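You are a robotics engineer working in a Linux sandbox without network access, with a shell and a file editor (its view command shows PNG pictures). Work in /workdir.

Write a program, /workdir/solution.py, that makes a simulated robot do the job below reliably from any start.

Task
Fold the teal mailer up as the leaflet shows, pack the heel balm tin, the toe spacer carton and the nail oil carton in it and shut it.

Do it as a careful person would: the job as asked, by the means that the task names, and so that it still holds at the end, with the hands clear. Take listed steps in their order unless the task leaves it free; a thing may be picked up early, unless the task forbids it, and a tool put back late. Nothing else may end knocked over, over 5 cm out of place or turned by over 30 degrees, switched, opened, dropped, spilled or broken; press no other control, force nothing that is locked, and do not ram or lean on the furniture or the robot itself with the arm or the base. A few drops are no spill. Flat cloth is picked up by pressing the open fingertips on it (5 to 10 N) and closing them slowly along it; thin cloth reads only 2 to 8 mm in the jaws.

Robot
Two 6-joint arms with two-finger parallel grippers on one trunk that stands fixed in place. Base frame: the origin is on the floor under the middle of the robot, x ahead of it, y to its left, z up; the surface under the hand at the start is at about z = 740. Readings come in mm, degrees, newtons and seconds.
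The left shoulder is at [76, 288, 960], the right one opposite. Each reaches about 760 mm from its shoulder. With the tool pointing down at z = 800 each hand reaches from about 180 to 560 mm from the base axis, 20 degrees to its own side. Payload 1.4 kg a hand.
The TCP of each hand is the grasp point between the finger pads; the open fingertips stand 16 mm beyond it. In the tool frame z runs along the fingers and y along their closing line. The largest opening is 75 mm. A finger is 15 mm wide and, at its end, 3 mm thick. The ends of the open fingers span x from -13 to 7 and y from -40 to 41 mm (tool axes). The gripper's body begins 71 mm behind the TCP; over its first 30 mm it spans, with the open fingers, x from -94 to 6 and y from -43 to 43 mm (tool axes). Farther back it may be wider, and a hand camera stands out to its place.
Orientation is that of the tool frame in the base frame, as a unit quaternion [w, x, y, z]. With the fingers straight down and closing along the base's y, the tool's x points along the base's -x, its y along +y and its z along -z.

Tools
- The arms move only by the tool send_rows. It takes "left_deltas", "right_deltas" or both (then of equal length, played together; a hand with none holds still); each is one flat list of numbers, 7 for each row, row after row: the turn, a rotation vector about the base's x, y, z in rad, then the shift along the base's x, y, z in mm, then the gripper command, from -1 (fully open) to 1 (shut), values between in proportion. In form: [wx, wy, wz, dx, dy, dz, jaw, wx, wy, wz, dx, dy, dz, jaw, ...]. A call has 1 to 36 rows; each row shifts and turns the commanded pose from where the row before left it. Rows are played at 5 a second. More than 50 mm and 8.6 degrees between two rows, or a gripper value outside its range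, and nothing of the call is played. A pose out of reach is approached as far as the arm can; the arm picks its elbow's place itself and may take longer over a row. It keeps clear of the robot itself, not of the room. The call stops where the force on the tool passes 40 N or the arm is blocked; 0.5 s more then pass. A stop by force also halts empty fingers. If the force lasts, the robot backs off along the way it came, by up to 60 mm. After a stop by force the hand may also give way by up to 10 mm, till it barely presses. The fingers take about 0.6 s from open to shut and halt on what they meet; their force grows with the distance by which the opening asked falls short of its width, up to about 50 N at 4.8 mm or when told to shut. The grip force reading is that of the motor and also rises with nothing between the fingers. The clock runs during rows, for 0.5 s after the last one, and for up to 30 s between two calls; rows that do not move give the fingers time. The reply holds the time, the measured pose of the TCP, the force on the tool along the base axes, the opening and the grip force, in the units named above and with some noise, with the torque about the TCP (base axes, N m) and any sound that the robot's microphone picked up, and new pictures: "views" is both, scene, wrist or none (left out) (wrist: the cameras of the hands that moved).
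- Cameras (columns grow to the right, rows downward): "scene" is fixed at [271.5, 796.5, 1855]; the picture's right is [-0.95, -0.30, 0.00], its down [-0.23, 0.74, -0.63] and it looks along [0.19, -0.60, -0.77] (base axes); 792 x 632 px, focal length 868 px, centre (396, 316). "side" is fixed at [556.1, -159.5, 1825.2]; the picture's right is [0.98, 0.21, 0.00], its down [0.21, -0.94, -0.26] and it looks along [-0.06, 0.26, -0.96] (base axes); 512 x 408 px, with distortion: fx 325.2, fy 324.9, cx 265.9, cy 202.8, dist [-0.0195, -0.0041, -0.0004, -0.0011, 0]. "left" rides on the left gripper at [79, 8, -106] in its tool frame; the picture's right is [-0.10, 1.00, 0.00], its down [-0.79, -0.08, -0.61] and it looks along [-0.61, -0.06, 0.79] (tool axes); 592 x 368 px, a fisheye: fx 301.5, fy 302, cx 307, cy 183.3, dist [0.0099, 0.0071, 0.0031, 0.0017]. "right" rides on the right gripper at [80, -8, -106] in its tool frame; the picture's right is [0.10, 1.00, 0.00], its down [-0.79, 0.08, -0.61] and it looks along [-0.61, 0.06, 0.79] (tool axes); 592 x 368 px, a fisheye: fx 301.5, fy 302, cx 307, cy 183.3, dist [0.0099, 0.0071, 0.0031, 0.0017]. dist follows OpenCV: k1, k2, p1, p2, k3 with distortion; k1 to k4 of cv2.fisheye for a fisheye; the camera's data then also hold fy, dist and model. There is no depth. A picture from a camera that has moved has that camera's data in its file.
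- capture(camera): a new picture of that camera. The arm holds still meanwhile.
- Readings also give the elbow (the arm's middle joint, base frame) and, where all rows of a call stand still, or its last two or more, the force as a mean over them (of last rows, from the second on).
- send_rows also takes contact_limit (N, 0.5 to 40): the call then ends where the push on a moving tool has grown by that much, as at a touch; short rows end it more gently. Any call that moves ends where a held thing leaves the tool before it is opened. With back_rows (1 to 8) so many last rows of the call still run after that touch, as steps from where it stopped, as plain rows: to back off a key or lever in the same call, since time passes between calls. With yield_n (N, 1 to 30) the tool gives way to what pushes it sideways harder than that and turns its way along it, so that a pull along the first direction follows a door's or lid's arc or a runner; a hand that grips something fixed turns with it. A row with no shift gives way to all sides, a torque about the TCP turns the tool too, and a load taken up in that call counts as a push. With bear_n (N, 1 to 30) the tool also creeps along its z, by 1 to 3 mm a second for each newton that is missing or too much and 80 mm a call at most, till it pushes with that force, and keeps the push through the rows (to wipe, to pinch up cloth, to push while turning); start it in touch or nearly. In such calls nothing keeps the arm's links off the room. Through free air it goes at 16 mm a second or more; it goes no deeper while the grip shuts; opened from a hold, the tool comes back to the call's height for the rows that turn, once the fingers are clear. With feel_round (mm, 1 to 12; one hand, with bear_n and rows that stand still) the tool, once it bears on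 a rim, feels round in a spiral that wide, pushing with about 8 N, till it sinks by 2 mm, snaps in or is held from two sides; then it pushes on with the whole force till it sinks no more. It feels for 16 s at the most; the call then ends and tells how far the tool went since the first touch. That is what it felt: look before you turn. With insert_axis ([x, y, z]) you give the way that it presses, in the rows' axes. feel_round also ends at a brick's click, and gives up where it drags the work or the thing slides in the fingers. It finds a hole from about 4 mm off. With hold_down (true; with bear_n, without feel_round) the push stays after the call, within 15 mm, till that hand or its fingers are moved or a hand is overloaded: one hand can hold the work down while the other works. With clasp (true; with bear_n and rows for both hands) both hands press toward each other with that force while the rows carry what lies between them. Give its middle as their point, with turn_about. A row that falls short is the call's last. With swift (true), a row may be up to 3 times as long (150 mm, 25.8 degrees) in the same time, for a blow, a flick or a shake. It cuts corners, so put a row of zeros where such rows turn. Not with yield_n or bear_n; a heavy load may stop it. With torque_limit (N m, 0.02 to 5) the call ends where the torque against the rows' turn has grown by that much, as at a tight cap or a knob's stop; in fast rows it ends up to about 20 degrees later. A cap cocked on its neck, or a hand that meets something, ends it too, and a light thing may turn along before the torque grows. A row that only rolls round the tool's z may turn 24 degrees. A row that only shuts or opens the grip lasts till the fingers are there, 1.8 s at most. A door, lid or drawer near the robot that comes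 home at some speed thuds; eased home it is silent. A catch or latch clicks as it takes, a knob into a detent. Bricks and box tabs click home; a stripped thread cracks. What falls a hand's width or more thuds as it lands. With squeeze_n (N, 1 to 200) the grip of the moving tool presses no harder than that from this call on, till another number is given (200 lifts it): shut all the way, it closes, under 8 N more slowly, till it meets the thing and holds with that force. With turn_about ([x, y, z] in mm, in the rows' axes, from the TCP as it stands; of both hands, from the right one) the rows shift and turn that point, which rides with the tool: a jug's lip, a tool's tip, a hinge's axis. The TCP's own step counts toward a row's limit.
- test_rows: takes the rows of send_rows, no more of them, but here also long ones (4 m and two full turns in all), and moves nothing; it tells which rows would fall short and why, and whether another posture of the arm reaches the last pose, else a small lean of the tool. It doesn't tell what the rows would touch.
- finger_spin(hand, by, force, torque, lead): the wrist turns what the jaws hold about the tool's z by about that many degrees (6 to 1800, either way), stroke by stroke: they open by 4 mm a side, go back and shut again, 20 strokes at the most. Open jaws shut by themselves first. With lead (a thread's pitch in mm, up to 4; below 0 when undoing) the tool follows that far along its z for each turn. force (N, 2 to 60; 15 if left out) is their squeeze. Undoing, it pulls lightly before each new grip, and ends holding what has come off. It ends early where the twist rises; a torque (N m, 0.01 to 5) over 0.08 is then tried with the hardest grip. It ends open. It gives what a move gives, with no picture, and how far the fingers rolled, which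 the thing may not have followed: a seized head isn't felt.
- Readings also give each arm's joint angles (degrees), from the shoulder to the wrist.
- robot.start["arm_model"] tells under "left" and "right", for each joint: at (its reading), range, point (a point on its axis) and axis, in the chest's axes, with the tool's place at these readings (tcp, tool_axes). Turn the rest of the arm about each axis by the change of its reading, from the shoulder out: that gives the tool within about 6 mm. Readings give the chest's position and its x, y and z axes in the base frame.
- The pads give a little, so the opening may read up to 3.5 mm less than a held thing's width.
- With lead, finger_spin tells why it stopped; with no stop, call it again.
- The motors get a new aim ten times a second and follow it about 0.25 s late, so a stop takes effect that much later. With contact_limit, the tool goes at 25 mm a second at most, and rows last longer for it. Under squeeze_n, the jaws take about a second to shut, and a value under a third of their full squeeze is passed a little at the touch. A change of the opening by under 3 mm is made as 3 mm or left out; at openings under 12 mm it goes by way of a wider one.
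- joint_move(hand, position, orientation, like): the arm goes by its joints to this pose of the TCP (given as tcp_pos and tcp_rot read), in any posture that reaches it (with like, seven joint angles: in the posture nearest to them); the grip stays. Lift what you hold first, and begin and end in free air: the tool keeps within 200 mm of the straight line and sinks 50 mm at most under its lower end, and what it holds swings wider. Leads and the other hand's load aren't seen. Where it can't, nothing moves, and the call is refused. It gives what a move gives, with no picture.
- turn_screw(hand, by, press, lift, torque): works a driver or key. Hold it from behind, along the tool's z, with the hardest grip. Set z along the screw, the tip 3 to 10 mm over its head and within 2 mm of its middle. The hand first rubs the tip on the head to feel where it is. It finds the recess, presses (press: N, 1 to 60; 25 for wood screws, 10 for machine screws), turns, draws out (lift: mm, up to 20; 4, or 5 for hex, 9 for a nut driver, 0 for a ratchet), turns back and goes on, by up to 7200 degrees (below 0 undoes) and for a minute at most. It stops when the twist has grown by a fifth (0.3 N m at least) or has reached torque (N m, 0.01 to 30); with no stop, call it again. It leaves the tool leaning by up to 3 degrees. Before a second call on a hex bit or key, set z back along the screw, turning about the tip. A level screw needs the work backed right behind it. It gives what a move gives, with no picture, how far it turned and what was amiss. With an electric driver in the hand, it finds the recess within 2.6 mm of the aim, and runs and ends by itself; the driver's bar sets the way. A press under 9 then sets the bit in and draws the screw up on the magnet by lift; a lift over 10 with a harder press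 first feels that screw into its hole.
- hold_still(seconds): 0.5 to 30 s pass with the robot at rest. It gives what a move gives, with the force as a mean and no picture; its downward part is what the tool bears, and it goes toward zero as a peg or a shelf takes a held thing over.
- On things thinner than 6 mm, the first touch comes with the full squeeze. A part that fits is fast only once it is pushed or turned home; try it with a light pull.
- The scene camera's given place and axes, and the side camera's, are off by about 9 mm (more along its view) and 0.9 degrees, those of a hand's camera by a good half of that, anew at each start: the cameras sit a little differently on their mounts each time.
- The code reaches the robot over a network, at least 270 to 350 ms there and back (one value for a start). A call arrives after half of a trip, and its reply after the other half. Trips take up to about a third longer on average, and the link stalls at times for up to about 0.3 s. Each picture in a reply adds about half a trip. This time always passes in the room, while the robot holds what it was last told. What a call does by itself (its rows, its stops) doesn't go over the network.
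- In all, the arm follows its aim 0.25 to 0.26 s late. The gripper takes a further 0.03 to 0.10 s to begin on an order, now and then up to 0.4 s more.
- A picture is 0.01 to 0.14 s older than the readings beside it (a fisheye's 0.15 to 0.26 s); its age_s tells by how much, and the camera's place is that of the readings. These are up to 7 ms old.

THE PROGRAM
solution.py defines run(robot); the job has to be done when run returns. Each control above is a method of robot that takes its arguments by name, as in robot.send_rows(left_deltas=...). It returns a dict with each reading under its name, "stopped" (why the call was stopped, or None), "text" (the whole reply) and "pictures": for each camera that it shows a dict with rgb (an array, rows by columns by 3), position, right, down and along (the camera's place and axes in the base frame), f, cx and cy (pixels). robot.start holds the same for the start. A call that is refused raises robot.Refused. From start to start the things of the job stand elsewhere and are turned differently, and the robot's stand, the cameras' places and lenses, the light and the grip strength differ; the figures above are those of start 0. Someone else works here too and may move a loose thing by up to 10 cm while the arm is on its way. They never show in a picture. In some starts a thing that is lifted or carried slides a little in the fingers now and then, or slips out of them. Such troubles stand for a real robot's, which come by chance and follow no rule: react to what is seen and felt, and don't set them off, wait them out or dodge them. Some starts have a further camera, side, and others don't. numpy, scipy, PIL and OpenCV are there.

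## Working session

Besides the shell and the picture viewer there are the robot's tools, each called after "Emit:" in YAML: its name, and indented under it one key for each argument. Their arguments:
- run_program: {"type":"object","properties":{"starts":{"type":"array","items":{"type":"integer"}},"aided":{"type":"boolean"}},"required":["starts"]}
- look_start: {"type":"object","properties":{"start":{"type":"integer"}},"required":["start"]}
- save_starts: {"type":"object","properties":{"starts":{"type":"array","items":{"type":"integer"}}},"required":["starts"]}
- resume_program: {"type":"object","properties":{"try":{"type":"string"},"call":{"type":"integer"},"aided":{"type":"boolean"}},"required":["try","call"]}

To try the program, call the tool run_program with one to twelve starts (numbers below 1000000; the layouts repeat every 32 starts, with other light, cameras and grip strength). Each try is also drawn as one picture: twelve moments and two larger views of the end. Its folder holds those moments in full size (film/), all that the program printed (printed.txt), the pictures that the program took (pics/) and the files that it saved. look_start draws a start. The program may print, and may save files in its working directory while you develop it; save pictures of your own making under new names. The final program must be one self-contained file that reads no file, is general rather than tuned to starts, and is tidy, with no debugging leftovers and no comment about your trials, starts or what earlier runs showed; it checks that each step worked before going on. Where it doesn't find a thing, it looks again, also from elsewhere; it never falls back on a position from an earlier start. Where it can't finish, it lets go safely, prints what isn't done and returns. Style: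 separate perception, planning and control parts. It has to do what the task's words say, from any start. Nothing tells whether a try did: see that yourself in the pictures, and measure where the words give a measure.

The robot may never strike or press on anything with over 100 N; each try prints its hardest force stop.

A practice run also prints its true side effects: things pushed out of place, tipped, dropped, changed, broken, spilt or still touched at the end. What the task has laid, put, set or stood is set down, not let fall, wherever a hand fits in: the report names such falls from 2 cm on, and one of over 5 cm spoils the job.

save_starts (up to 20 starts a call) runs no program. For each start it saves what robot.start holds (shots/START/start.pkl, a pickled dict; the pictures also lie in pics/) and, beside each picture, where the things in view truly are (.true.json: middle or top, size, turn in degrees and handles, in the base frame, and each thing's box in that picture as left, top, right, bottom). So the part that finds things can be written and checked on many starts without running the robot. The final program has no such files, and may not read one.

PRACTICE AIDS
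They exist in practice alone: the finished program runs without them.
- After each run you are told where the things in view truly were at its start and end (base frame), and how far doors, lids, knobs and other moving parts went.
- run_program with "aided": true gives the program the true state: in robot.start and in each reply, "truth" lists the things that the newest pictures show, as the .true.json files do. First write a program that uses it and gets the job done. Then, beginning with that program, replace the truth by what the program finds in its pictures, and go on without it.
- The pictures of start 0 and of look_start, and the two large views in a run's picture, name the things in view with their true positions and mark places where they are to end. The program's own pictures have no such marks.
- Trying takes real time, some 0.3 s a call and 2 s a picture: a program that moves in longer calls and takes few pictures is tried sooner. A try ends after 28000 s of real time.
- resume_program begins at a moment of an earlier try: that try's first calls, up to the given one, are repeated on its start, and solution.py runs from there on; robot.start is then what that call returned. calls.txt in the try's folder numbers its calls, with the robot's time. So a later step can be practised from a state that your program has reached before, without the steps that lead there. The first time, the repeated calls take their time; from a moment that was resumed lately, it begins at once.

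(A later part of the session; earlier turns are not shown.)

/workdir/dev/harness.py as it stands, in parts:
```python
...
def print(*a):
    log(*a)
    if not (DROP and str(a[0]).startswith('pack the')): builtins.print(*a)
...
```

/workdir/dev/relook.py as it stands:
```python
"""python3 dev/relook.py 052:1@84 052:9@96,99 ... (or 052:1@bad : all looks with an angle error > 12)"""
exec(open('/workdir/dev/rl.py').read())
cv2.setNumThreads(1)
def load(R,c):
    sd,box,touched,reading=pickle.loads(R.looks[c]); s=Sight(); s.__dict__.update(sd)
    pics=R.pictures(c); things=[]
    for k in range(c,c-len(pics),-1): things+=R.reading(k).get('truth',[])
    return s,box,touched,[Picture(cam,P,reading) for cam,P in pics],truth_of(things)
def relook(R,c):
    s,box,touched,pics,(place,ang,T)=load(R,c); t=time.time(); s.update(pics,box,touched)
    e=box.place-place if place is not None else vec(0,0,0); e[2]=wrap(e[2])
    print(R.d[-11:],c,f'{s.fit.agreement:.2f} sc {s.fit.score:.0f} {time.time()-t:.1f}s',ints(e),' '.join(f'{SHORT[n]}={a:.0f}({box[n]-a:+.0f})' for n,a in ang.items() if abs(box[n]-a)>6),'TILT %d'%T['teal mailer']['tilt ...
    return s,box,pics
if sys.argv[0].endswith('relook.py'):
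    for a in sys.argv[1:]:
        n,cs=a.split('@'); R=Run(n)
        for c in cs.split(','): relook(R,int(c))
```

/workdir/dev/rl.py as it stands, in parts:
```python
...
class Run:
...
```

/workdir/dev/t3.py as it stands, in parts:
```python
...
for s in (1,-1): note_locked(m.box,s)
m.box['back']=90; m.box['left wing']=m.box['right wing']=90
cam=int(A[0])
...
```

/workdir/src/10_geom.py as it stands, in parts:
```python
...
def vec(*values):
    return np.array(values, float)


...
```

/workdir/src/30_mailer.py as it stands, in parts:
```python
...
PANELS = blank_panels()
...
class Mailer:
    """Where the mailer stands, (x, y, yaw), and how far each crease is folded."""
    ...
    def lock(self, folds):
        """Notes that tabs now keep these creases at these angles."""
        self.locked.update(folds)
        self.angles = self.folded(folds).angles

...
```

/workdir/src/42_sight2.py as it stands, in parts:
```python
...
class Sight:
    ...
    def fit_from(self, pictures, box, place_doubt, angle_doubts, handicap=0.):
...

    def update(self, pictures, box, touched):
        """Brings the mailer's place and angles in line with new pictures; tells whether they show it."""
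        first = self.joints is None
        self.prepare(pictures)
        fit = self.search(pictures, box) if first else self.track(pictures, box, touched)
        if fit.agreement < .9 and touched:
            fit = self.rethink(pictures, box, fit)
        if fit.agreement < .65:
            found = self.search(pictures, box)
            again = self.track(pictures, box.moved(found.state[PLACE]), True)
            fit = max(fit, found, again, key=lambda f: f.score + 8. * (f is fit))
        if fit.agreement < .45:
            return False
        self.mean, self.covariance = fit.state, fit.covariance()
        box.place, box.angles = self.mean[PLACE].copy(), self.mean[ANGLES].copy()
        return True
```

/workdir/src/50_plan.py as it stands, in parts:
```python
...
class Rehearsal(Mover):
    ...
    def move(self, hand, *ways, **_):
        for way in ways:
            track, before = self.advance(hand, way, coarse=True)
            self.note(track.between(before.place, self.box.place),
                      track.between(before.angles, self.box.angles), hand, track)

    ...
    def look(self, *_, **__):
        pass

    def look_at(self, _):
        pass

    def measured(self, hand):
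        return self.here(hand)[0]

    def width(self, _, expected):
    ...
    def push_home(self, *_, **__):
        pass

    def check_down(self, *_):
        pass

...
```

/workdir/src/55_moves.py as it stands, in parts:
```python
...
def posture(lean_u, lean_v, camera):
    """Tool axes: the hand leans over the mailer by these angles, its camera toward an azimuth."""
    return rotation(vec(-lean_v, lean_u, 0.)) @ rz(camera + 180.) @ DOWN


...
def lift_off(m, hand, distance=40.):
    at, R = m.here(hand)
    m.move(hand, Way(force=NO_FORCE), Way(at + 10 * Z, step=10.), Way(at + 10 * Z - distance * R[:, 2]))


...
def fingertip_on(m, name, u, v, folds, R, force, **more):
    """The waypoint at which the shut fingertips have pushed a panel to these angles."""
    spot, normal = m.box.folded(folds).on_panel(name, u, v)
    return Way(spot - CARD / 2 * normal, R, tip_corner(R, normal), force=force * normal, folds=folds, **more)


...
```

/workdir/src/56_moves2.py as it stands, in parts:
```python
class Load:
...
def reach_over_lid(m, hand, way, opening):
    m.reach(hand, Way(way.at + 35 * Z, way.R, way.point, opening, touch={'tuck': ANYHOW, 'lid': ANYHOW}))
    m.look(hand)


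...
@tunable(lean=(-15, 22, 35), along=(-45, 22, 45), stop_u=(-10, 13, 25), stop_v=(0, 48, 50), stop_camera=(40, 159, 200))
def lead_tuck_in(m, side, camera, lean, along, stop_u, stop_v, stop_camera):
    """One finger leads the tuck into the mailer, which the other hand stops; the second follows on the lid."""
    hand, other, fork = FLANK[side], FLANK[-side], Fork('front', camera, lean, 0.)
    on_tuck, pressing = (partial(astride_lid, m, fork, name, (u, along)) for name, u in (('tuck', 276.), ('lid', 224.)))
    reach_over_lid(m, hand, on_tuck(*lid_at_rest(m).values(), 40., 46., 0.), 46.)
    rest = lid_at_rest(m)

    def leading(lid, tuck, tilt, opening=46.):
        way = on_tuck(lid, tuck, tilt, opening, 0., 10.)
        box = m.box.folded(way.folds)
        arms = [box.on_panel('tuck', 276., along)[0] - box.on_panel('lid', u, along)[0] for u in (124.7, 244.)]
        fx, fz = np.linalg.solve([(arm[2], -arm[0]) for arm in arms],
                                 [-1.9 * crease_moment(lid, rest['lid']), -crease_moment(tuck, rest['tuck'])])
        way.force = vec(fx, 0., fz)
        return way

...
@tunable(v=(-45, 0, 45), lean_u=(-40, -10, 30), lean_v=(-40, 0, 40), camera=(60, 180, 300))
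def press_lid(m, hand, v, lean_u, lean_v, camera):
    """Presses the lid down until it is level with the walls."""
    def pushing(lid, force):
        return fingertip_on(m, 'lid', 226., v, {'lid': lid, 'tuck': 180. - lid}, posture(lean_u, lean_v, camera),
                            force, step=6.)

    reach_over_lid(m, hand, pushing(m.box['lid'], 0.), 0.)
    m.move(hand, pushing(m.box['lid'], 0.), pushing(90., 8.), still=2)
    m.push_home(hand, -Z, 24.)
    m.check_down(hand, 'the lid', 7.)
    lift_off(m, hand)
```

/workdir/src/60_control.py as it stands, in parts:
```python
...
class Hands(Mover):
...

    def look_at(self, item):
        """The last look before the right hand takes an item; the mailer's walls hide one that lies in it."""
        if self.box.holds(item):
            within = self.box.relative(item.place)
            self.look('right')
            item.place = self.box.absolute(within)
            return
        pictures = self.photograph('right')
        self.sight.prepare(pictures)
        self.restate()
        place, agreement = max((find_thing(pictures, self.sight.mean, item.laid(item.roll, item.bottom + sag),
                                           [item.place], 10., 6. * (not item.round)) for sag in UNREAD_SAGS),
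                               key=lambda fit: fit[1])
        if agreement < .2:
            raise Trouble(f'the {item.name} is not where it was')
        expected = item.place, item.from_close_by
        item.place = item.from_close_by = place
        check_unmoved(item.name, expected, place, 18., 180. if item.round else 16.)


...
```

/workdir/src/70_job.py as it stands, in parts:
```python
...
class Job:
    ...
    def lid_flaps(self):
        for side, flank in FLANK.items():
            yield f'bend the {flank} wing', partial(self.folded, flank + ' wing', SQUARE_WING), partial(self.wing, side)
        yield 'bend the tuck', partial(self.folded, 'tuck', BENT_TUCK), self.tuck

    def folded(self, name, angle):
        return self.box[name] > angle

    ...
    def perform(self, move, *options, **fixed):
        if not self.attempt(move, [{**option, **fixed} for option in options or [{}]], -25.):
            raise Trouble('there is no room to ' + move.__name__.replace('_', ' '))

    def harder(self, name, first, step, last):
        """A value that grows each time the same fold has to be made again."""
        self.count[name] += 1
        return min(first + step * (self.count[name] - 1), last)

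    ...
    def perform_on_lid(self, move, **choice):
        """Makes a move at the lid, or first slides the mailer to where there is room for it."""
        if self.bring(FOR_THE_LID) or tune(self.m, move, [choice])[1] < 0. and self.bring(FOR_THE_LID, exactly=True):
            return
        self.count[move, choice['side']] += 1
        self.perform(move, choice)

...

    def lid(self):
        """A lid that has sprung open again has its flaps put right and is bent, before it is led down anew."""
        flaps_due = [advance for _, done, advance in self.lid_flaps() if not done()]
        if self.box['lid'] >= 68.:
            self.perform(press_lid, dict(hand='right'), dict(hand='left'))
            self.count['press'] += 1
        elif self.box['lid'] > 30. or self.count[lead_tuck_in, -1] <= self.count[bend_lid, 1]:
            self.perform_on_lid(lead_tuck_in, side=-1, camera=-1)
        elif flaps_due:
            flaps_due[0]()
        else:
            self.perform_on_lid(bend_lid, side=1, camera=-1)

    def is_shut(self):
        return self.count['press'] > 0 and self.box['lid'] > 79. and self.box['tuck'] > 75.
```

```bash
cd /workdir && cat > dev/shut.py <<'P'
import sys; A=sys.argv[1:]; sys.argv=['x']
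exec(open('/workdir/dev/relook.py').read())
SH={'back':90.5,'lid':91.,'tuck':88.5,'left wing':90.,'right wing':90.}
for f in sorted(sum((glob.glob(f'/workdir/runs/{g}_*/trace.txt') for g in A),[])):
    t=open(f).read()
    if '= press_lid' not in t: continue
    name=f.split('/')[-2].replace('_start',':')
    try: R=Run(name)
    except Exception as e: print(name,e); continue
    cs=re.findall(r'\[(\d+)\] look (\w+)',t)[-3:]; out=[]
    for c,cam in cs:
        try: s,box,touched,pics,(place,ang,T)=load(R,int(c))
        except Exception as e: out.append(str(e)[:30]); continue
        s.update(pics,box,touched); d=np.full(len(PANELS),2.)
        free=s.fit_from(pics,box,7.,d)
        b=box.folded({}); b.lock(SH); sh=s.fit_from(pics,b,7.,d)
        out.append(f"{cam:2s} true {ang.get('lid',-1):.0f} est {box['lid']:.0f} ba {box['back']:.0f} d={free.score-sh.score:5.0f} ag {free.agreement:.2f}/{sh.agreement:.2f}")
    print(name,' | '.join(out),flush=True)
P
(python3 dev/shut.py 077 > /tmp/a.txt 2>&1 & python3 dev/shut.py 083 091 095 096 > /tmp/b.txt 2>&1; wait); cat /tmp/a.txt /tmp/b.txt | cut -c1-200
```

```text
077:130 lr true 78 est 77 ba 92 d=   39 ag 0.93/0.90 | r  true 78 est 77 ba 92 d=   31 ag 0.94/0.92 | lr true 91 est 83 ba 95 d=   14 ag 0.94/0.91
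077:131 lr true 91 est 83 ba 95 d=   14 ag 0.89/0.90 | l  true 91 est 85 ba 94 d=    7 ag 0.90/0.89 | lr true 91 est 83 ba 95 d=   14 ag 0.90/0.91
077:132 lr true 77 est 77 ba 92 d=   45 ag 0.87/0.83 | r  true 77 est 76 ba 92 d=   34 ag 0.91/0.91 | lr true 91 est 84 ba 94 d=   12 ag 0.88/0.85
077:133 lr true 77 est 76 ba 92 d=   36 ag 0.92/0.88 | l  true 77 est 75 ba 92 d=   52 ag 0.95/0.91 | lr true 91 est 85 ba 94 d=    6 ag 0.95/0.93
077:134 lr true 91 est 93 ba 93 d=   17 ag 0.86/0.80 | r  true 91 est 90 ba 92 d=    4 ag 0.92/0.93 | lr true 91 est 92 ba 93 d=   16 ag 0.86/0.81
077:135 lr true 78 est 77 ba 92 d=   32 ag 0.92/0.90 | r  true 78 est 76 ba 91 d=   25 ag 0.88/0.85 | lr true 91 est 84 ba 94 d=   15 ag 0.95/0.93
077:136 lr true 77 est 77 ba 92 d=   32 ag 0.88/0.86 | l  true 77 est 76 ba 92 d=   39 ag 0.93/0.91 | lr true 91 est 84 ba 95 d=   14 ag 0.88/0.86
077:137 lr true 90 est 83 ba 95 d=   17 ag 0.91/0.89 | l  true 90 est 84 ba 94 d=  -13 ag 0.93/0.92 | lr true 91 est 83 ba 95 d=   22 ag 0.91/0.89
077:138 lr true 91 est 84 ba 94 d=   12 ag 0.93/0.91 | r  true 91 est 85 ba 94 d=   -0 ag 0.93/0.93 | lr true 91 est 84 ba 94 d=   15 ag 0.94/0.91
083:166 lr true 91 est 84 ba 95 d=   13 ag 0.93/0.90 | r  true 91 est 85 ba 94 d=  -10 ag 0.93/0.91 | lr true 91 est 84 ba 95 d=   12 ag 0.92/0.91
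083:170 lr true 77 est 75 ba 93 d=   37 ag 0.92/0.91 | r  true 77 est 74 ba 93 d=   33 ag 0.89/0.85 | lr true 91 est 89 ba 93 d=    5 ag 0.94/0.93
083:174 lr true 75 est 75 ba 91 d=   46 ag 0.93/0.87 | r  true 75 est 74 ba 91 d=   41 ag 0.93/0.87 | lr true 90 est 88 ba 92 d=    2 ag 0.93/0.93
083:180 lr true 78 est 78 ba 92 d=   25 ag 0.86/0.87 | l  true 78 est 77 ba 92 d=   34 ag 0.95/0.93 | lr true 91 est 83 ba 94 d=   16 ag 0.93/0.92
083:181 lr true 77 est 77 ba 92 d=   48 ag 0.91/0.85 | l  true 77 est 76 ba 92 d=   46 ag 0.91/0.87 | lr true 90 est 88 ba 93 d=    5 ag 0.90/0.89
083:186 lr true 77 est 77 ba 92 d=   46 ag 0.93/0.91 | r  true 77 est 76 ba 92 d=   27 ag 0.92/0.91 | lr true 91 est 84 ba 94 d=   19 ag 0.91/0.89
091:222 lr true 76 est 76 ba 92 d=   40 ag 0.92/0.86 | r  true 76 est 75 ba 92 d=   21 ag 0.92/0.90 | lr true 91 est 83 ba 95 d=   21 ag 0.93/0.86
091:223 lr true 77 est 76 ba 92 d=   44 ag 0.94/0.89 | l  true 77 est 75 ba 92 d=   40 ag 0.93/0.91 | lr true 91 est 84 ba 94 d=   14 ag 0.93/0.92
095:222 lr true 79 est 78 ba 92 d=   35 ag 0.95/0.89 | r  true 79 est 77 ba 91 d=   25 ag 0.94/0.91 | lr true 91 est 83 ba 95 d=   19 ag 0.94/0.90
096:222 lr true 78 est 78 ba 92 d=   37 ag 0.93/0.88 | r  true 78 est 77 ba 91 d=   28 ag 0.93/0.91 | lr true 82 est 82 ba 92 d=   31 ag 0.95/0.90
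```

```bash
cd /workdir && (python3 dev/shut.py 062 069 > /tmp/a.txt 2>&1 & python3 dev/shut.py 068 059 053 > /tmp/b.txt 2>&1; wait); cat /tmp/a.txt /tmp/b.txt | grep -oE "\| [lr]  true [0-9]+ est [0-9]+ ba [0-9]+ d= *-?[0-9]+" | awk '{k=($4>85)?"shut":"ajar"; a[k]=a[k]" "$NF} END{for(k in a) print k,a[k]}'
```

```text
shut  -29 3 0 -1 -5 2
ajar  31 31 18 29 43 33 20 31 27 39 41 25 28 25 26 28
```

```bash
cd /workdir && python3 - <<'P'
p='src/56_moves2.py'; t=open(p).read()
t=t.replace("def press_lid(m, hand, v, lean_u, lean_v, camera):","def press_lid(m, hand, v, lean_u, lean_v, camera, push):")
t=t.replace("pushing(90., 8.), still=2)","pushing(90., 8.), pushing(91., push), still=2)")
t=t.replace("""    m.check_down(hand, 'the lid', 7.)
    lift_off(m, hand)""","""    m.check_down(hand, 'the lid', 9.)
    lift_off(m, hand)
    m.confirm(hand, {'back': 90.5, 'lid': 91., 'tuck': 88.5, 'left wing': 90., 'right wing': 90.})""")
t=t.replace("stop_u, stop_v, stop_camera):","stop_u, stop_v, stop_camera, stiffness):")
t=t.replace("way.force = vec(fx, 0., fz)","way.force = stiffness * vec(fx, 0., fz)")
open(p,'w').write(t)
p='src/50_plan.py'; t=open(p).read()
t=t.replace("""    def look_at(self, _):
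        pass
""","""    def look_at(self, _):
        pass

    def confirm(self, *_):
        pass
""")
open(p,'w').write(t)
p='src/60_control.py'; t=open(p).read()
t=t.replace("""    def look_at(self, item):""",'''    def confirm(self, hand, folds):
        """Takes creases for fast if a close look shows them at these angles."""
        self.look(hand)
        if self.sight.bears_out(self.pictures, self.box, folds):
            self.box.lock(folds)

    def look_at(self, item):''')
open(p,'w').write(t)
p='src/42_sight2.py'; t=open(p).read()
t=t.replace("""    def update(self, pictures, box, touched):""",'''    def bears_out(self, pictures, box, folds):
        """Whether the pictures are explained about as well with some creases at these angles."""
        free, fixed = (self.fit_from(pictures, Mailer(box.place, box.angles, locked), 7., np.full(len(PANELS), 2.))
                       for locked in (box.locked, {**box.locked, **folds}))
        return fixed.score > free.score - 12.

    def update(self, pictures, box, touched):''')
open(p,'w').write(t)
p='src/70_job.py'; t=open(p).read()
old=t[t.index("    def lid(self):"):]
new='''    def lid(self):
        """A lid that has sprung open again has its flaps put right and is bent, before it is led down anew."""
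        tries, flaps_due = self.count[lead_tuck_in, -1], [fold for _, done, fold in self.lid_flaps() if not done()]
        if self.box['lid'] >= 68.:
            self.perform(press_lid, dict(hand='right'), dict(hand='left'), push=self.harder('press', 14., 4., 22.))
        elif self.box['lid'] > 30. or tries <= self.count[bend_lid, 1]:
            self.perform_on_lid(lead_tuck_in, side=-1, camera=-1, stiffness=.6 if tries % 2 else 1.)
        elif flaps_due:
            flaps_due[0]()
        else:
            self.perform_on_lid(bend_lid, side=1, camera=-1)

    def is_shut(self):
        return 'lid' in self.box.locked
'''
t=t.replace(old,new)
open(p,'w').write(t)
P
sh mk.sh "$(cat dev/r222.txt)
MAXTRY=6; SNAP={'lead_tuck_in':('scene',)}; SPLIT=True; THR=2"; awk 'length>120' src/*.py
```

```text
(no output)
```

Emit:
resume_program:
  try: "090_start222"
  call: 397
  aided: true

```text
start 222: the program ran to its end; ended at 1050 s after 98 calls; force stops 0; side effects: none; picture: runs/097_start222/film.png
truly, at the start (base frame, mm): teal mailer middle [438.0, 176.0, 741.0], turned -108.0 degrees; heel balm tin middle [495.0, -271.0, 756.0], turned 81.0 degrees; teal mailer inside top [442.0, 175.0, 743.0], turned -108.0 degrees; toe spacer carton middle [415.0, -266.0, 756.0], turned 87.0 degrees; nail oil carton middle [340.0, -261.0, 757.0], turned 92.0 degrees; teal mailer right front ear middle [312.0, 82.0, 741.0], turned to -0.0 degrees (shut 90.0, open 0.0); order board middle [418.0, -266.0, 744.0], turned 86.0 degrees; teal mailer right wall top middle [387.0, 14.0, 741.0], turned to 0.0 degrees (shut 90.0, open 0.0); teal mailer right outer wall middle [397.0, 48.0, 741.0], turned to 0.0 degrees (shut 90.0, open 0.0); teal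 mailer right inner wall middle [376.0, -18.0, 741.0], turned to 0.0 degrees (shut 90.0, open 0.0); teal mailer front wall middle [349.0, 204.0, 741.0], turned to 0.0 degrees (shut 90.0, open 0.0); teal mailer right back ear middle [487.0, 27.0, 741.0], turned to 0.0 degrees (shut 90.0, open 0.0); teal mailer back wall middle [527.0, 148.0, 741.0], turned to -0.0 degrees (shut 90.0, open 0.0); teal mailer left front ear middle [389.0, 325.0, 741.0], turned to -0.0 degrees (shut 90.0, open 0.0); teal mailer right lid wing middle [580.0, 10.0, 741.0], turned to 0.0 degrees (shut 90.0, open 0.0); teal mailer left outer wall middle [478.0, 305.0, 741.0], turned to 0.0 degrees (shut 90.0, open 0.0)
truly, at the end (base frame, mm): teal mailer middle [397.0, 91.0, 741.0], turned -84.0 degrees; heel balm tin middle [425.0, 152.0, 751.0], turned 97.0 degrees; teal mailer inside top [401.0, 91.0, 743.0], turned -84.0 degrees; toe spacer carton middle [425.0, 34.0, 751.0], turned -174.0 degrees; nail oil carton middle [415.0, 85.0, 752.0], turned 6.0 degrees; teal mailer left wall top middle [386.0, 190.0, 805.0], turned to 85.7 degrees (shut 90.0, open 0.0); order board middle [418.0, -266.0, 744.0], turned 86.0 degrees; teal mailer left outer wall middle [386.0, 193.0, 773.0], turned to 89.6 degrees (shut 90.0, open 0.0); teal mailer left lid wing middle [387.0, 182.0, 779.0], turned to 89.5 degrees (shut 90.0, open 0.0); teal mailer left inner wall middle [386.0, 186.0, 774.0], turned to 93.6 degrees (shut 90.0, open 0.0); teal mailer lid middle [397.0, 91.0, 802.0], turned to 91.1 degrees (shut 90.0, open 0.0); teal mailer front wall middle [335.0, 84.0, 773.0], turned to 89.3 degrees (shut 90.0, open 0.0); teal mailer tuck flap middle [338.0, 84.0, 772.0], turned to 88.5 degrees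 (shut 90.0, open 0.0); teal mailer back wall middle [457.0, 97.0, 773.0], turned to 91.1 degrees (shut 90.0, open 0.0); teal mailer right wall top middle [407.0, -9.0, 805.0], turned to 86.9 degrees (shut 90.0, open 0.0); teal mailer right outer wall middle [408.0, -12.0, 773.0], turned to 89.6 degrees (shut 90.0, open 0.0)
truly, parts that move: teal mailer right front ear turns from 90 (shut) to 0 (open) degrees: -0 at the start, -0 to 89.6 on the way, 89.5 at the end; teal mailer right wall top turns from 90 (shut) to 0 (open) degrees: 0 at the start, 0 to 86.9 on the way, 86.9 at the end; teal mailer right outer wall turns from 90 (shut) to 0 (open) degrees: 0 at the start, 0 to 89.6 on the way, 89.6 at the end; teal mailer right inner wall turns from 90 (shut) to 0 (open) degrees: 0 at the start, 0 to 92.5 on the way, 92.5 at the end; teal mailer front wall turns from 90 (shut) to 0 (open) degrees: 0 at the start, 0 to 91.1 on the way, 89.3 at the end; teal mailer right back ear turns from 90 (shut) to 0 (open) degrees: 0 at the start, 0 to 89.6 on the way, 89.6 at the end; teal mailer back wall turns from 90 (shut) to 0 (open) degrees: -0 at the start, -0 to 91.2 on the way, 91.1 at the end; teal mailer left front ear turns from 90 (shut) to 0 (open) degrees: -0 at the start, -0 to -0 on the way, -0 at the end
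shut the lid: the lid does not follow the finger
UNDONE []
wall 09:01:02 09:04:58 calls 447 time 1048.7 real 236
```

```bash
cd /workdir && awk '/= bend_lid/{p=1} p' runs/097_start222/trace.txt | grep -v travel | cut -c1-200
```

```text
 = bend_lid Lik=12@10/19 lean=-27 along=25 tilt=-6 side=1 camera=-1 
   [380] look l 0.91 [405 90 4] err [-8 -4 -1]  
      ~381 move l at [-24 25 152] short [-10 3 -9] w 32.1
      ~382 move l at [-39 25 80] short [3 1 3] w 43.6
      ~383 move l at [-8 25 138] short [3 -1 1] w 43.6
      ~384 move l at [-4 43 184] short [2 1 1] w 43.6
   [388] look lr 0.89 moved[-8 -1 2] [397 90 6] err [-8 -5 -1] li=45(-2) 
# shut the lid @388 t=959 real=98
 = lead_tuck_in Rtrunk=5@11/23 lean=34 along=7 stop_u=16 stop_v=47 stop_camera=163 side=-1 camera=-1 stiffness=1 
   [391] look r 0.94 [397 90 6] err [-8 -4 -1]  
      ~392 move r at [-58 7 134] short [-1 1 -1] w 46.4
   [393] peek [397 90 6] err [-8 -4 -0]  
   [397] look l 0.89 [397 90 6] err [-6 -4 -1]  
      ~398 move l at [80 7 50] short [7 0 4] w 0.0
   [399] peek [397 90 6] err [-6 -4 -1]  
      ~400 move l at [62 7 50] short [3 1 4] w 0.0
   [401] peek [397 90 6] err [-6 -4 -1]  
      ~402 move r at [-54 7 102] short [3 3 5] w 46.4
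   [403] peek [397 90 6] err [-6 -4 -1] li=55(-2) tu=102(-0) 
      ~404 move r at [-48 7 92] short [-0 5 4] w 46.6
   [405] peek [397 90 6] err [-6 -4 -1] tu=118(-0) 
      ~406 move r at [-49 7 79] short [-3 5 -3] w 38.5
   [407] peek [397 90 6] err [-6 -4 -1] li=60(+4) tu=123(-3) 
      ~408 move r at [-54 7 67] short [-4 4 -6] w 32.6
   [409] peek [397 90 6] err [-6 -4 -1] li=68(+2) 
      ~410 move r at [-38 7 88] short [1 3 6] w 35.2
   [411] peek [397 91 6] err [-6 -4 -1] li=80(-6) tu=98(+6) 
      ~412 move r at [-40 7 78] short [-1 3 7] w 45.5
   [413] peek [397 91 6] err [-6 -4 -1] li=86(-6) tu=93(+5) 
      ~414 move l at [85 7 80] short [3 -0 3] w 0.0
   [415] peek [397 91 6] err [-6 -4 -1]  
      ~416 move r at [-41 7 69] short [-0 3 6] w 45.5
   [417] peek [397 91 6] err [-6 -4 -1] li=91(-6) tu=88(+6) 
      ~418 move r at [-41 7 69] short [-1 3 5] w 45.3
   [419] peek [397 91 6] err [-6 -4 -1]  
      ~420 move r at [-41 7 79] short [-1 4 1] w 45.3
   [421] peek [397 91 6] err [-6 -4 -1]  
      ~422 move r at [-53 -15 110] short [-2 1 0] w 45.3
   [423] peek [397 91 6] err [-6 -4 -1]  
      ~424 move r at [-53 -15 110] short [-1 2 1] w 75.0
   [425] peek [397 91 6] err [-6 -4 -1]  
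   [430] look lr 0.94 [397 91 6] err [-10 -3 -1] li=91(-9) 
# shut the lid @430 t=1018 real=196
 = press_lid Lik=11@0/9 v=0 lean_u=-10 lean_v=0 camera=180 right push=14 
   [434] look r 0.93 [397 91 6] err [-10 -4 -1] li=91(-7) 
      ~435 move r at [-44 -0 57] short [7 7 -6] w 0.0
      ~436 move r at [-44 -0 57] short [7 7 -6] w 0.0
      ~437 move r at [-44 -0 57] short [7 7 -6] w 0.0
      ~438 move r at [-44 -0 57] short [9 8 -5] w 0.0
      ~439 move r at [-44 -0 57] short [9 8 -5] w 0.0
      ~440 move r at [-51 -0 106] short [5 5 1] w 0.0
   [442] look r 0.92 [397 91 6] err [-10 -4 -1]  
   [447] look lr 0.90 [397 91 6] err [-11 -4 -1]  
UNDONE []
wall 09:01:02 09:04:58 calls 447 time 1048.7 real 236
```

```bash
cd /workdir && python3 - <<'P'
p='src/56_moves2.py'; t=open(p).read()
old=t[t.index('    """Presses the lid down until it is level with the walls."""'):]
new='''    """Presses the lid down until it is level with the walls."""
    def pushing(folds, force):
        return fingertip_on(m, 'lid', 226., v, folds, posture(lean_u, lean_v, camera), force, step=6.)

    shut = {'back': 90.5, 'lid': 91., 'tuck': 88.5, 'left wing': 90., 'right wing': 90.}
    reach_over_lid(m, hand, pushing({}, 0.), 0.)
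    m.move(hand, pushing({}, 0.), pushing(shut, 8.), pushing(shut, push), still=2)
    m.push_home(hand, -Z, 24.)
    m.check_down(hand, 'the lid', 7.)
    lift_off(m, hand)
    m.confirm(hand, shut)
'''
t=t.replace(old,new); open(p,'w').write(t)
P
rm -rf src_ctx20b; cp -r src src_ctx20b
python3 - <<'P'
p='/workdir/src/70_job.py'; t=open(p).read()
t=t.replace("tries <= self.count[bend_lid, 1]","tries < self.count[bend_lid, 1]").replace("stiffness=.6 if tries % 2 else 1.","stiffness=(.65, .9, .5)[tries % 3]")
open(p,'w').write(t)
P
sh mk.sh "MAXTRY=9; SNAP={'lead_tuck_in':('scene',),'bend_lid':('scene',)}; THR=1.5"
```

```text
(no output)
```

Emit:
run_program:
  starts: [228,229,230,231,232,233,234,235,236,237]
  aided: true

```text
start 228: the program ran to its end; ended at 1110 s after 485 calls; force stops 0; side effects: none; picture: runs/098_start228/film.png
truly, at the start (base frame, mm): teal mailer middle [448.0, 195.0, 741.0], turned -105.0 degrees; heel balm tin middle [447.0, -228.0, 756.0], turned -54.0 degrees; teal mailer inside top [452.0, 194.0, 743.0], turned -105.0 degrees; toe spacer carton middle [507.0, -174.0, 756.0], turned -49.0 degrees; nail oil carton middle [564.0, -125.0, 757.0], turned -44.0 degrees; teal mailer right front ear middle [326.0, 96.0, 741.0], turned to -0.0 degrees (shut 90.0, open 0.0); teal mailer front wall middle [359.0, 220.0, 741.0], turned to 0.0 degrees (shut 90.0, open 0.0); teal mailer right outer wall middle [413.0, 65.0, 741.0], turned to 0.0 degrees (shut 90.0, open 0.0); teal mailer right wall top middle [403.0, 31.0, 741.0], turned to 0.0 degrees (shut 90.0, open 0.0); teal mailer right inner wall middle [394.0, -2.0, 741.0], turned to 0.0 degrees (shut 90.0, open 0.0); teal mailer right back ear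 middle [503.0, 48.0, 741.0], turned to 0.0 degrees (shut 90.0, open 0.0); teal mailer left front ear middle [393.0, 342.0, 741.0], turned to -0.0 degrees (shut 90.0, open 0.0); teal mailer back wall middle [538.0, 170.0, 741.0], turned to -0.0 degrees (shut 90.0, open 0.0); teal mailer left outer wall middle [484.0, 325.0, 741.0], turned to 0.0 degrees (shut 90.0, open 0.0); teal mailer left wall top middle [493.0, 359.0, 741.0], turned to 0.0 degrees (shut 90.0, open 0.0); teal mailer left back ear middle [570.0, 294.0, 741.0], turned to 0.0 degrees (shut 90.0, open 0.0)
truly, at the end (base frame, mm): teal mailer middle [395.0, 56.0, 741.0], turned -88.0 degrees; heel balm tin middle [402.0, 110.0, 752.0], turned -47.0 degrees; teal mailer inside top [399.0, 56.0, 743.0], turned -88.0 degrees; toe spacer carton middle [398.0, 0.0, 751.0], turned -176.0 degrees; nail oil carton middle [404.0, 49.0, 752.0], turned 3.0 degrees; teal mailer left wall top middle [392.0, 156.0, 805.0], turned to 89.9 degrees (shut 90.0, open 0.0); teal mailer left outer wall middle [392.0, 160.0, 773.0], turned to 89.6 degrees (shut 90.0, open 0.0); teal mailer left front ear middle [358.0, 155.0, 772.0], turned to 89.5 degrees (shut 90.0, open 0.0); teal mailer left lid wing middle [393.0, 148.0, 779.0], turned to 90.3 degrees (shut 90.0, open 0.0); teal mailer left inner wall middle [392.0, 153.0, 774.0], turned to 89.4 degrees (shut 90.0, open 0.0); teal mailer left back ear middle [425.0, 157.0, 771.0], turned to 89.6 degrees (shut 90.0, open 0.0); teal mailer lid middle [396.0, 56.0, 802.0], turned to 91.5 degrees (shut 90.0, open 0.0); teal mailer front wall middle [334.0, 54.0, 773.0], turned to 89.6 degrees (shut 90.0, open 0.0); teal mailer tuck flap middle [337.0, 54.0, 772.0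], turned to 88.1 degrees (shut 90.0, open 0.0); teal mailer back wall middle [456.0, 58.0, 773.0], turned to 90.8 degrees (shut 90.0, open 0.0); order board middle [505.0, -176.0, 744.0], turned -49.0 degrees
truly, parts that move: teal mailer right front ear turns from 90 (shut) to 0 (open) degrees: -0 at the start, -14 to 167.4 on the way, 89.5 at the end; teal mailer front wall turns from 90 (shut) to 0 (open) degrees: 0 at the start, 0 to 144.7 on the way, 89.6 at the end; teal mailer right outer wall turns from 90 (shut) to 0 (open) degrees: 0 at the start, 0 to 90.4 on the way, 89.6 at the end; teal mailer right wall top turns from 90 (shut) to 0 (open) degrees: 0 at the start, 0 to 98.1 on the way, 89.5 at the end; teal mailer right inner wall turns from 90 (shut) to 0 (open) degrees: 0 at the start, 0 to 109.8 on the way, 89.8 at the end; teal mailer right back ear turns from 90 (shut) to 0 (open) degrees: 0 at the start, -58.1 to 155.6 on the way, 89.6 at the end; teal mailer left front ear turns from 90 (shut) to 0 (open) degrees: -0 at the start, -14 to 168.9 on the way, 89.5 at the end; teal mailer back wall turns from 90 (shut) to 0 (open) degrees: -0 at the start, -0 to 157.5 on the way, 90.8 at the end
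pack the heel balm tin: the right arm was stopped: stopped in row 1 (right hand): the held thing left the tool; the commanded pose is now the measured one
pack the nail oil carton: the nail oil carton is not where it was
pack the nail oil carton: the right hand stops 17 mm short
UNDONE []
wall 09:06:56 09:42:00 calls 485 time 1108.4 real 2103

start 229: the program ran to its end; ended at 1330 s after 613 calls; force stops 0; side effects: none; picture: runs/098_start229/film.png
truly, at the start (base frame, mm): teal mailer middle [393.0, 211.0, 741.0], turned -78.0 degrees; heel balm tin middle [478.0, -283.0, 756.0], turned 33.0 degrees; teal mailer inside top [397.0, 212.0, 743.0], turned -78.0 degrees; toe spacer carton middle [428.0, -219.0, 756.0], turned 38.0 degrees; nail oil carton middle [382.0, -160.0, 757.0], turned 43.0 degrees; teal mailer right front ear middle [331.0, 67.0, 741.0], turned to -0.0 degrees (shut 90.0, open 0.0); teal mailer front wall middle [302.0, 191.0, 741.0], turned to 0.0 degrees (shut 90.0, open 0.0); teal mailer right outer wall middle [422.0, 80.0, 741.0], turned to 0.0 degrees (shut 90.0, open 0.0); order board middle [430.0, -221.0, 744.0], turned 38.0 degrees; teal mailer right wall top middle [429.0, 45.0, 741.0], turned to 0.0 degrees (shut 90.0, open 0.0); teal mailer right inner wall middle [437.0, 12.0, 741.0], turned to 0.0 degrees (shut 90.0, open 0.0); teal mailer right back ear middle [510.0, 107.0, 741.0], turned to 0.0 degrees (shut 90.0, open 0.0); teal mailer back wall middle [484.0, 231.0, 741.0], turned to -0.0 degrees (shut 90.0, open 0.0); teal mailer left front ear middle [276.0, 316.0, 741.0], turned to -0.0 degrees (shut 90.0, open 0.0); teal mailer left outer wall middle [363.0, 343.0, 741.0], turned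 to 0.0 degrees (shut 90.0, open 0.0); teal mailer left wall top middle [356.0, 377.0, 741.0], turned to 0.0 degrees (shut 90.0, open 0.0)
truly, at the end (base frame, mm): teal mailer middle [506.0, 41.0, 741.0], turned -74.0 degrees; heel balm tin middle [488.0, 109.0, 751.0], turned 35.0 degrees; teal mailer inside top [509.0, 43.0, 743.0], turned -74.0 degrees; toe spacer carton middle [522.0, -12.0, 751.0], turned 14.0 degrees; nail oil carton middle [512.0, 43.0, 752.0], turned 15.0 degrees; order board middle [430.0, -221.0, 744.0], turned 38.0 degrees; teal mailer left lid wing middle [478.0, 130.0, 820.0], turned to 89.0 degrees (shut 90.0, open 0.0); teal mailer left wall top middle [478.0, 138.0, 805.0], turned to 87.3 degrees (shut 90.0, open 0.0); teal mailer left front ear middle [446.0, 128.0, 771.0], turned to 89.6 degrees (shut 90.0, open 0.0); teal mailer left outer wall middle [477.0, 141.0, 773.0], turned to 89.6 degrees (shut 90.0, open 0.0); teal mailer left inner wall middle [479.0, 134.0, 774.0], turned to 92.0 degrees (shut 90.0, open 0.0); teal mailer left back ear middle [510.0, 147.0, 772.0], turned to 89.5 degrees (shut 90.0, open 0.0); teal mailer tuck flap middle [445.0, 24.0, 864.0], turned to 54.1 degrees (shut 90.0, open 0.0); teal mailer lid middle [517.0, 45.0, 839.0], turned to 54.6 degrees (shut 90.0, open 0.0); teal mailer right lid wing middle [529.0, -47.0, 820.0], turned to 90.4 degrees (shut 90.0, open 0.0); teal mailer right front ear middle [501.0, -64.0, 771.0], turned to 89.6 degrees (shut 90.0, open 0.0)
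truly, parts that move: teal mailer right front ear turns from 90 (shut) to 0 (open) degrees: -0 at the start, -13.4 to 166.7 on the way, 89.6 at the end; teal mailer front wall turns from 90 (shut) to 0 (open) degrees: 0 at the start, 0 to 144.3 on the way, 90.7 at the end; teal mailer right outer wall turns from 90 (shut) to 0 (open) degrees: 0 at the start, 0 to 90.4 on the way, 89.6 at the end; teal mailer right wall top turns from 90 (shut) to 0 (open) degrees: 0 at the start, 0 to 94.9 on the way, 87.5 at the end; teal mailer right inner wall turns from 90 (shut) to 0 (open) degrees: 0 at the start, 0 to 110.9 on the way, 91.7 at the end; teal mailer right back ear turns from 90 (shut) to 0 (open) degrees: 0 at the start, -57.7 to 154.3 on the way, 89.6 at the end; teal mailer back wall turns from 90 (shut) to 0 (open) degrees: -0 at the start, -0 to 157.5 on the way, 90.5 at the end; teal mailer left front ear turns from 90 (shut) to 0 (open) degrees: -0 at the start, -13.4 to 166.2 on the way, 89.6 at the end
stopped
wall 09:06:32 09:49:32 calls 613 time 1328.2 real 2580

start 230: the program ran to its end; ended at 992 s after 437 calls; force stops 0; side effects: none; picture: runs/098_start230/film.png
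truly, at the start (base frame, mm): teal mailer middle [470.0, 353.0, 741.0], turned -74.0 degrees; heel balm tin middle [423.0, -137.0, 756.0], turned -63.0 degrees; teal mailer inside top [474.0, 354.0, 743.0], turned -74.0 degrees; toe spacer carton middle [492.0, -94.0, 756.0], turned -58.0 degrees; nail oil carton middle [556.0, -55.0, 757.0], turned -53.0 degrees; teal mailer right front ear middle [416.0, 206.0, 741.0], turned to -0.0 degrees (shut 90.0, open 0.0); teal mailer front wall middle [381.0, 328.0, 741.0], turned to 0.0 degrees (shut 90.0, open 0.0); teal mailer right outer wall middle [507.0, 223.0, 741.0], turned to 0.0 degrees (shut 90.0, open 0.0); teal mailer right wall top middle [516.0, 190.0, 741.0], turned to 0.0 degrees (shut 90.0, open 0.0); teal mailer right inner wall middle [526.0, 157.0, 741.0], turned to 0.0 degrees (shut 90.0, open 0.0); teal mailer left front ear middle [347.0, 451.0, 741.0], turned to -0.0 degrees (shut 90.0, open 0.0); order board middle [490.0, -96.0, 744.0], turned -58.0 degrees; teal mailer right back ear middle [593.0, 256.0, 741.0], turned to 0.0 degrees (shut 90.0, open 0.0); teal mailer left outer wall middle [433.0, 483.0, 741.0], turned to 0.0 degrees (shut 90.0, open 0.0); teal mailer back wall middle [560.0, 379.0, 741.0], turned to -0.0 degrees (shut 90.0, open 0.0)
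truly, at the end (base frame, mm): teal mailer middle [392.0, 78.0, 741.0], turned -85.0 degrees; heel balm tin middle [389.0, 129.0, 752.0], turned -76.0 degrees; teal mailer inside top [396.0, 78.0, 743.0], turned -85.0 degrees; toe spacer carton middle [400.0, 22.0, 751.0], turned -175.0 degrees; nail oil carton middle [393.0, 71.0, 752.0], turned -177.0 degrees; teal mailer left wall top middle [384.0, 178.0, 805.0], turned to 80.9 degrees (shut 90.0, open 0.0); teal mailer left outer wall middle [383.0, 181.0, 773.0], turned to 89.6 degrees (shut 90.0, open 0.0); teal mailer left front ear middle [349.0, 175.0, 772.0], turned to 89.5 degrees (shut 90.0, open 0.0); teal mailer left lid wing middle [385.0, 169.0, 779.0], turned to 90.7 degrees (shut 90.0, open 0.0); teal mailer left inner wall middle [384.0, 174.0, 775.0], turned to 98.4 degrees (shut 90.0, open 0.0); teal mailer left back ear middle [417.0, 180.0, 771.0], turned to 89.6 degrees (shut 90.0, open 0.0); teal mailer lid middle [392.0, 78.0, 802.0], turned to 91.1 degrees (shut 90.0, open 0.0); teal mailer front wall middle [330.0, 73.0, 773.0], turned to 89.3 degrees (shut 90.0, open 0.0); teal mailer tuck flap middle [333.0, 73.0, 772.0], turned to 88.5 degrees (shut 90.0, open 0.0); teal mailer back wall middle [452.0, 83.0, 773.0], turned to 91.1 degrees (shut 90.0, open 0.0); teal mailer right wall top middle [400.0, -22.0, 805.0], turned to 84.8 degrees (shut 90.0, open 0.0)
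truly, parts that move: teal mailer right front ear turns from 90 (shut) to 0 (open) degrees: -0 at the start, -13.9 to 170.1 on the way, 89.5 at the end; teal mailer front wall turns from 90 (shut) to 0 (open) degrees: 0 at the start, 0 to 144.6 on the way, 89.3 at the end; teal mailer right outer wall turns from 90 (shut) to 0 (open) degrees: 0 at the start, 0 to 90.3 on the way, 89.6 at the end; teal mailer right wall top turns from 90 (shut) to 0 (open) degrees: 0 at the start, 0 to 96.9 on the way, 84.8 at the end; teal mailer right inner wall turns from 90 (shut) to 0 (open) degrees: 0 at the start, 0 to 109.8 on the way, 94.5 at the end; teal mailer left front ear turns from 90 (shut) to 0 (open) degrees: -0 at the start, -13.9 to 166.9 on the way, 89.5 at the end; teal mailer right back ear turns from 90 (shut) to 0 (open) degrees: 0 at the start, -72.3 to 153.2 on the way, 89.6 at the end; teal mailer left outer wall turns from 90 (shut) to 0 (open) degrees: 0 at the start, 0 to 90.3 on the way, 89.6 at the end
UNDONE []
wall 09:06:11 09:38:28 calls 437 time 990.4 real 1937

start 231: the program ran to its end; ended at 997 s after 436 calls; force stops 0; side effects: none; picture: runs/098_start231/film.png
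truly, at the start (base frame, mm): teal mailer middle [374.0, 121.0, 741.0], turned -104.0 degrees; heel balm tin middle [421.0, -224.0, 756.0], turned -153.0 degrees; teal mailer inside top [378.0, 120.0, 743.0], turned -104.0 degrees; toe spacer carton middle [465.0, -293.0, 756.0], turned -148.0 degrees; nail oil carton middle [505.0, -356.0, 757.0], turned -143.0 degrees; teal mailer right front ear middle [255.0, 19.0, 741.0], turned to -0.0 degrees (shut 90.0, open 0.0); teal mailer front wall middle [284.0, 143.0, 741.0], turned to 0.0 degrees (shut 90.0, open 0.0); teal mailer right outer wall middle [342.0, -10.0, 741.0], turned to 0.0 degrees (shut 90.0, open 0.0); teal mailer right wall top middle [334.0, -44.0, 741.0], turned to 0.0 degrees (shut 90.0, open 0.0); teal mailer right inner wall middle [326.0, -77.0, 741.0], turned to 0.0 degrees (shut 90.0, open 0.0); teal mailer right back ear middle [433.0, -24.0, 741.0], turned to 0.0 degrees (shut 90.0, open 0.0); order board middle [463.0, -290.0, 744.0], turned -148.0 degrees; teal mailer back wall middle [465.0, 99.0, 741.0], turned to -0.0 degrees (shut 90.0, open 0.0); teal mailer left front ear middle [315.0, 267.0, 741.0], turned to -0.0 degrees (shut 90.0, open 0.0); teal mailer left outer wall middle [406.0, 252.0, 741.0], turned to 0.0 degrees (shut 90.0, open 0.0); teal mailer left wall top middle [414.0, 286.0, 741.0], turned to 0.0 degrees (shut 90.0, open 0.0)
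truly, at the end (base frame, mm): teal mailer middle [386.0, 92.0, 741.0], turned -88.0 degrees; heel balm tin middle [385.0, 148.0, 752.0], turned -56.0 degrees; teal mailer inside top [390.0, 92.0, 743.0], turned -88.0 degrees; toe spacer carton middle [398.0, 36.0, 751.0], turned -179.0 degrees; nail oil carton middle [392.0, 92.0, 752.0], turned -177.0 degrees; teal mailer left wall top middle [382.0, 192.0, 805.0], turned to 86.5 degrees (shut 90.0, open 0.0); teal mailer left front ear middle [347.0, 190.0, 772.0], turned to 89.5 degrees (shut 90.0, open 0.0); teal mailer left outer wall middle [382.0, 195.0, 773.0], turned to 89.6 degrees (shut 90.0, open 0.0); teal mailer left lid wing middle [383.0, 183.0, 779.0], turned to 90.5 degrees (shut 90.0, open 0.0); teal mailer left inner wall middle [382.0, 188.0, 774.0], turned to 92.8 degrees (shut 90.0, open 0.0); order board middle [463.0, -290.0, 744.0], turned -148.0 degrees; teal mailer left back ear middle [415.0, 193.0, 771.0], turned to 89.6 degrees (shut 90.0, open 0.0); teal mailer lid middle [386.0, 92.0, 802.0], turned to 91.2 degrees (shut 90.0, open 0.0); teal mailer front wall middle [324.0, 89.0, 773.0], turned to 89.3 degrees (shut 90.0, open 0.0); teal mailer tuck flap middle [327.0, 89.0, 772.0], turned to 88.4 degrees (shut 90.0, open 0.0); teal mailer back wall middle [447.0, 94.0, 773.0], turned to 91.0 degrees (shut 90.0, open 0.0)
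truly, parts that move: teal mailer right front ear turns from 90 (shut) to 0 (open) degrees: -0 at the start, -13.2 to 166.6 on the way, 89.5 at the end; teal mailer front wall turns from 90 (shut) to 0 (open) degrees: 0 at the start, 0 to 144.3 on the way, 89.3 at the end; teal mailer right outer wall turns from 90 (shut) to 0 (open) degrees: 0 at the start, 0 to 90.3 on the way, 89.6 at the end; teal mailer right wall top turns from 90 (shut) to 0 (open) degrees: 0 at the start, 0 to 95.9 on the way, 84.4 at the end; teal mailer right inner wall turns from 90 (shut) to 0 (open) degrees: 0 at the start, 0 to 110.8 on the way, 94.9 at the end; teal mailer right back ear turns from 90 (shut) to 0 (open) degrees: 0 at the start, -56.8 to 155.1 on the way, 89.6 at the end; teal mailer back wall turns from 90 (shut) to 0 (open) degrees: -0 at the start, -0.1 to 157.2 on the way, 91 at the end; teal mailer left front ear turns from 90 (shut) to 0 (open) degrees: -0 at the start, -13.2 to 168.7 on the way, 89.5 at the end
UNDONE []
wall 09:06:55 09:38:41 calls 436 time 995.5 real 1907

start 232: the program ran to its end; ended at 991 s after 440 calls; force stops 0; side effects: none; picture: runs/098_start232/film.png
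truly, at the start (base frame, mm): teal mailer middle [354.0, 279.0, 741.0], turned -89.0 degrees; heel balm tin middle [345.0, -125.0, 756.0], turned -76.0 degrees; teal mailer inside top [358.0, 279.0, 743.0], turned -89.0 degrees; toe spacer carton middle [421.0, -98.0, 756.0], turned -70.0 degrees; nail oil carton middle [492.0, -73.0, 757.0], turned -65.0 degrees; teal mailer front wall middle [262.0, 278.0, 741.0], turned to 0.0 degrees (shut 90.0, open 0.0); teal mailer right front ear middle [264.0, 150.0, 741.0], turned to 0.0 degrees (shut 90.0, open 0.0); teal mailer right outer wall middle [356.0, 144.0, 741.0], turned to 0.0 degrees (shut 90.0, open 0.0); teal mailer right wall top middle [356.0, 109.0, 741.0], turned to 0.0 degrees (shut 90.0, open 0.0); teal mailer back wall middle [448.0, 280.0, 741.0], turned to -0.0 degrees (shut 90.0, open 0.0); teal mailer right back ear middle [448.0, 152.0, 741.0], turned to 0.0 degrees (shut 90.0, open 0.0); teal mailer right inner wall middle [357.0, 75.0, 741.0], turned to 0.0 degrees (shut 90.0, open 0.0); teal mailer left front ear middle [261.0, 405.0, 741.0], turned to 0.0 degrees (shut 90.0, open 0.0); teal mailer left outer wall middle [353.0, 414.0, 741.0], turned to 0.0 degrees (shut 90.0, open 0.0); teal mailer left back ear middle [445.0, 407.0, 741.0], turned to 0.0 degrees (shut 90.0, open 0.0); teal mailer left wall top middle [353.0, 449.0, 741.0], turned to 0.0 degrees (shut 90.0, open 0.0)
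truly, at the end (base frame, mm): teal mailer middle [376.0, 116.0, 741.0], turned -85.0 degrees; heel balm tin middle [373.0, 167.0, 752.0], turned -114.0 degrees; teal mailer inside top [380.0, 116.0, 743.0], turned -85.0 degrees; toe spacer carton middle [387.0, 61.0, 751.0], turned -174.0 degrees; nail oil carton middle [374.0, 110.0, 752.0], turned -175.0 degrees; teal mailer left wall top middle [367.0, 216.0, 805.0], turned to 82.9 degrees (shut 90.0, open 0.0); teal mailer left outer wall middle [367.0, 219.0, 773.0], turned to 89.6 degrees (shut 90.0, open 0.0); teal mailer left front ear middle [333.0, 213.0, 772.0], turned to 89.5 degrees (shut 90.0, open 0.0); teal mailer left lid wing middle [369.0, 207.0, 779.0], turned to 91.1 degrees (shut 90.0, open 0.0); teal mailer left inner wall middle [368.0, 212.0, 774.0], turned to 96.4 degrees (shut 90.0, open 0.0); teal mailer left back ear middle [401.0, 219.0, 771.0], turned to 89.6 degrees (shut 90.0, open 0.0); teal mailer lid middle [377.0, 116.0, 802.0], turned to 91.4 degrees (shut 90.0, open 0.0); teal mailer front wall middle [315.0, 110.0, 773.0], turned to 89.3 degrees (shut 90.0, open 0.0); teal mailer tuck flap middle [318.0, 111.0, 772.0], turned to 88.1 degrees (shut 90.0, open 0.0); teal mailer back wall middle [437.0, 121.0, 773.0], turned to 90.8 degrees (shut 90.0, open 0.0); order board middle [419.0, -99.0, 744.0], turned -70.0 degrees
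truly, parts that move: teal mailer front wall turns from 90 (shut) to 0 (open) degrees: 0 at the start, 0 to 145.3 on the way, 89.3 at the end; teal mailer right front ear turns from 90 (shut) to 0 (open) degrees: 0 at the start, -16.2 to 170 on the way, 89.5 at the end; teal mailer right outer wall turns from 90 (shut) to 0 (open) degrees: 0 at the start, 0 to 90.4 on the way, 89.6 at the end; teal mailer right wall top turns from 90 (shut) to 0 (open) degrees: 0 at the start, 0 to 97.9 on the way, 85.4 at the end; teal mailer back wall turns from 90 (shut) to 0 (open) degrees: -0 at the start, -0.4 to 159.1 on the way, 90.8 at the end; teal mailer right back ear turns from 90 (shut) to 0 (open) degrees: 0 at the start, -62.4 to 156.3 on the way, 89.6 at the end; teal mailer right inner wall turns from 90 (shut) to 0 (open) degrees: 0 at the start, 0 to 111.7 on the way, 93.9 at the end; teal mailer left front ear turns from 90 (shut) to 0 (open) degrees: 0 at the start, -16.2 to 162 on the way, 89.5 at the end
UNDONE []
wall 09:06:11 09:38:58 calls 440 time 989.0 real 1967

start 233: the program ran to its end; ended at 926 s after 398 calls; force stops 0; side effects: none; picture: runs/098_start233/film.png
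truly, at the start (base frame, mm): teal mailer middle [471.0, 69.0, 741.0], turned -57.0 degrees; heel balm tin middle [597.0, -354.0, 756.0], turned 59.0 degrees; teal mailer inside top [475.0, 71.0, 743.0], turned -57.0 degrees; toe spacer carton middle [524.0, -320.0, 756.0], turned 65.0 degrees; nail oil carton middle [456.0, -287.0, 757.0], turned 70.0 degrees; teal mailer left front ear middle [325.0, 125.0, 741.0], turned to -0.0 degrees (shut 90.0, open 0.0); teal mailer front wall middle [394.0, 18.0, 741.0], turned to 0.0 degrees (shut 90.0, open 0.0); teal mailer left outer wall middle [398.0, 181.0, 741.0], turned to 0.0 degrees (shut 90.0, open 0.0); teal mailer left wall top middle [378.0, 211.0, 741.0], turned to 0.0 degrees (shut 90.0, open 0.0); teal mailer left inner wall middle [360.0, 239.0, 741.0], turned to 0.0 degrees (shut 90.0, open 0.0); teal mailer right front ear middle [465.0, -88.0, 741.0], turned to -0.0 degrees (shut 90.0, open 0.0); teal mailer left back ear middle [478.0, 225.0, 741.0], turned to 0.0 degrees (shut 90.0, open 0.0); teal mailer right outer wall middle [545.0, -44.0, 741.0], turned to 0.0 degrees (shut 90.0, open 0.0); teal mailer back wall middle [549.0, 120.0, 741.0], turned to -0.0 degrees (shut 90.0, open 0.0); teal mailer right wall top middle [565.0, -74.0, 741.0], turned to 0.0 degrees (shut 90.0, open 0.0); teal mailer right inner wall middle [583.0, -102.0, 741.0], turned to 0.0 degrees (shut 90.0, open 0.0)
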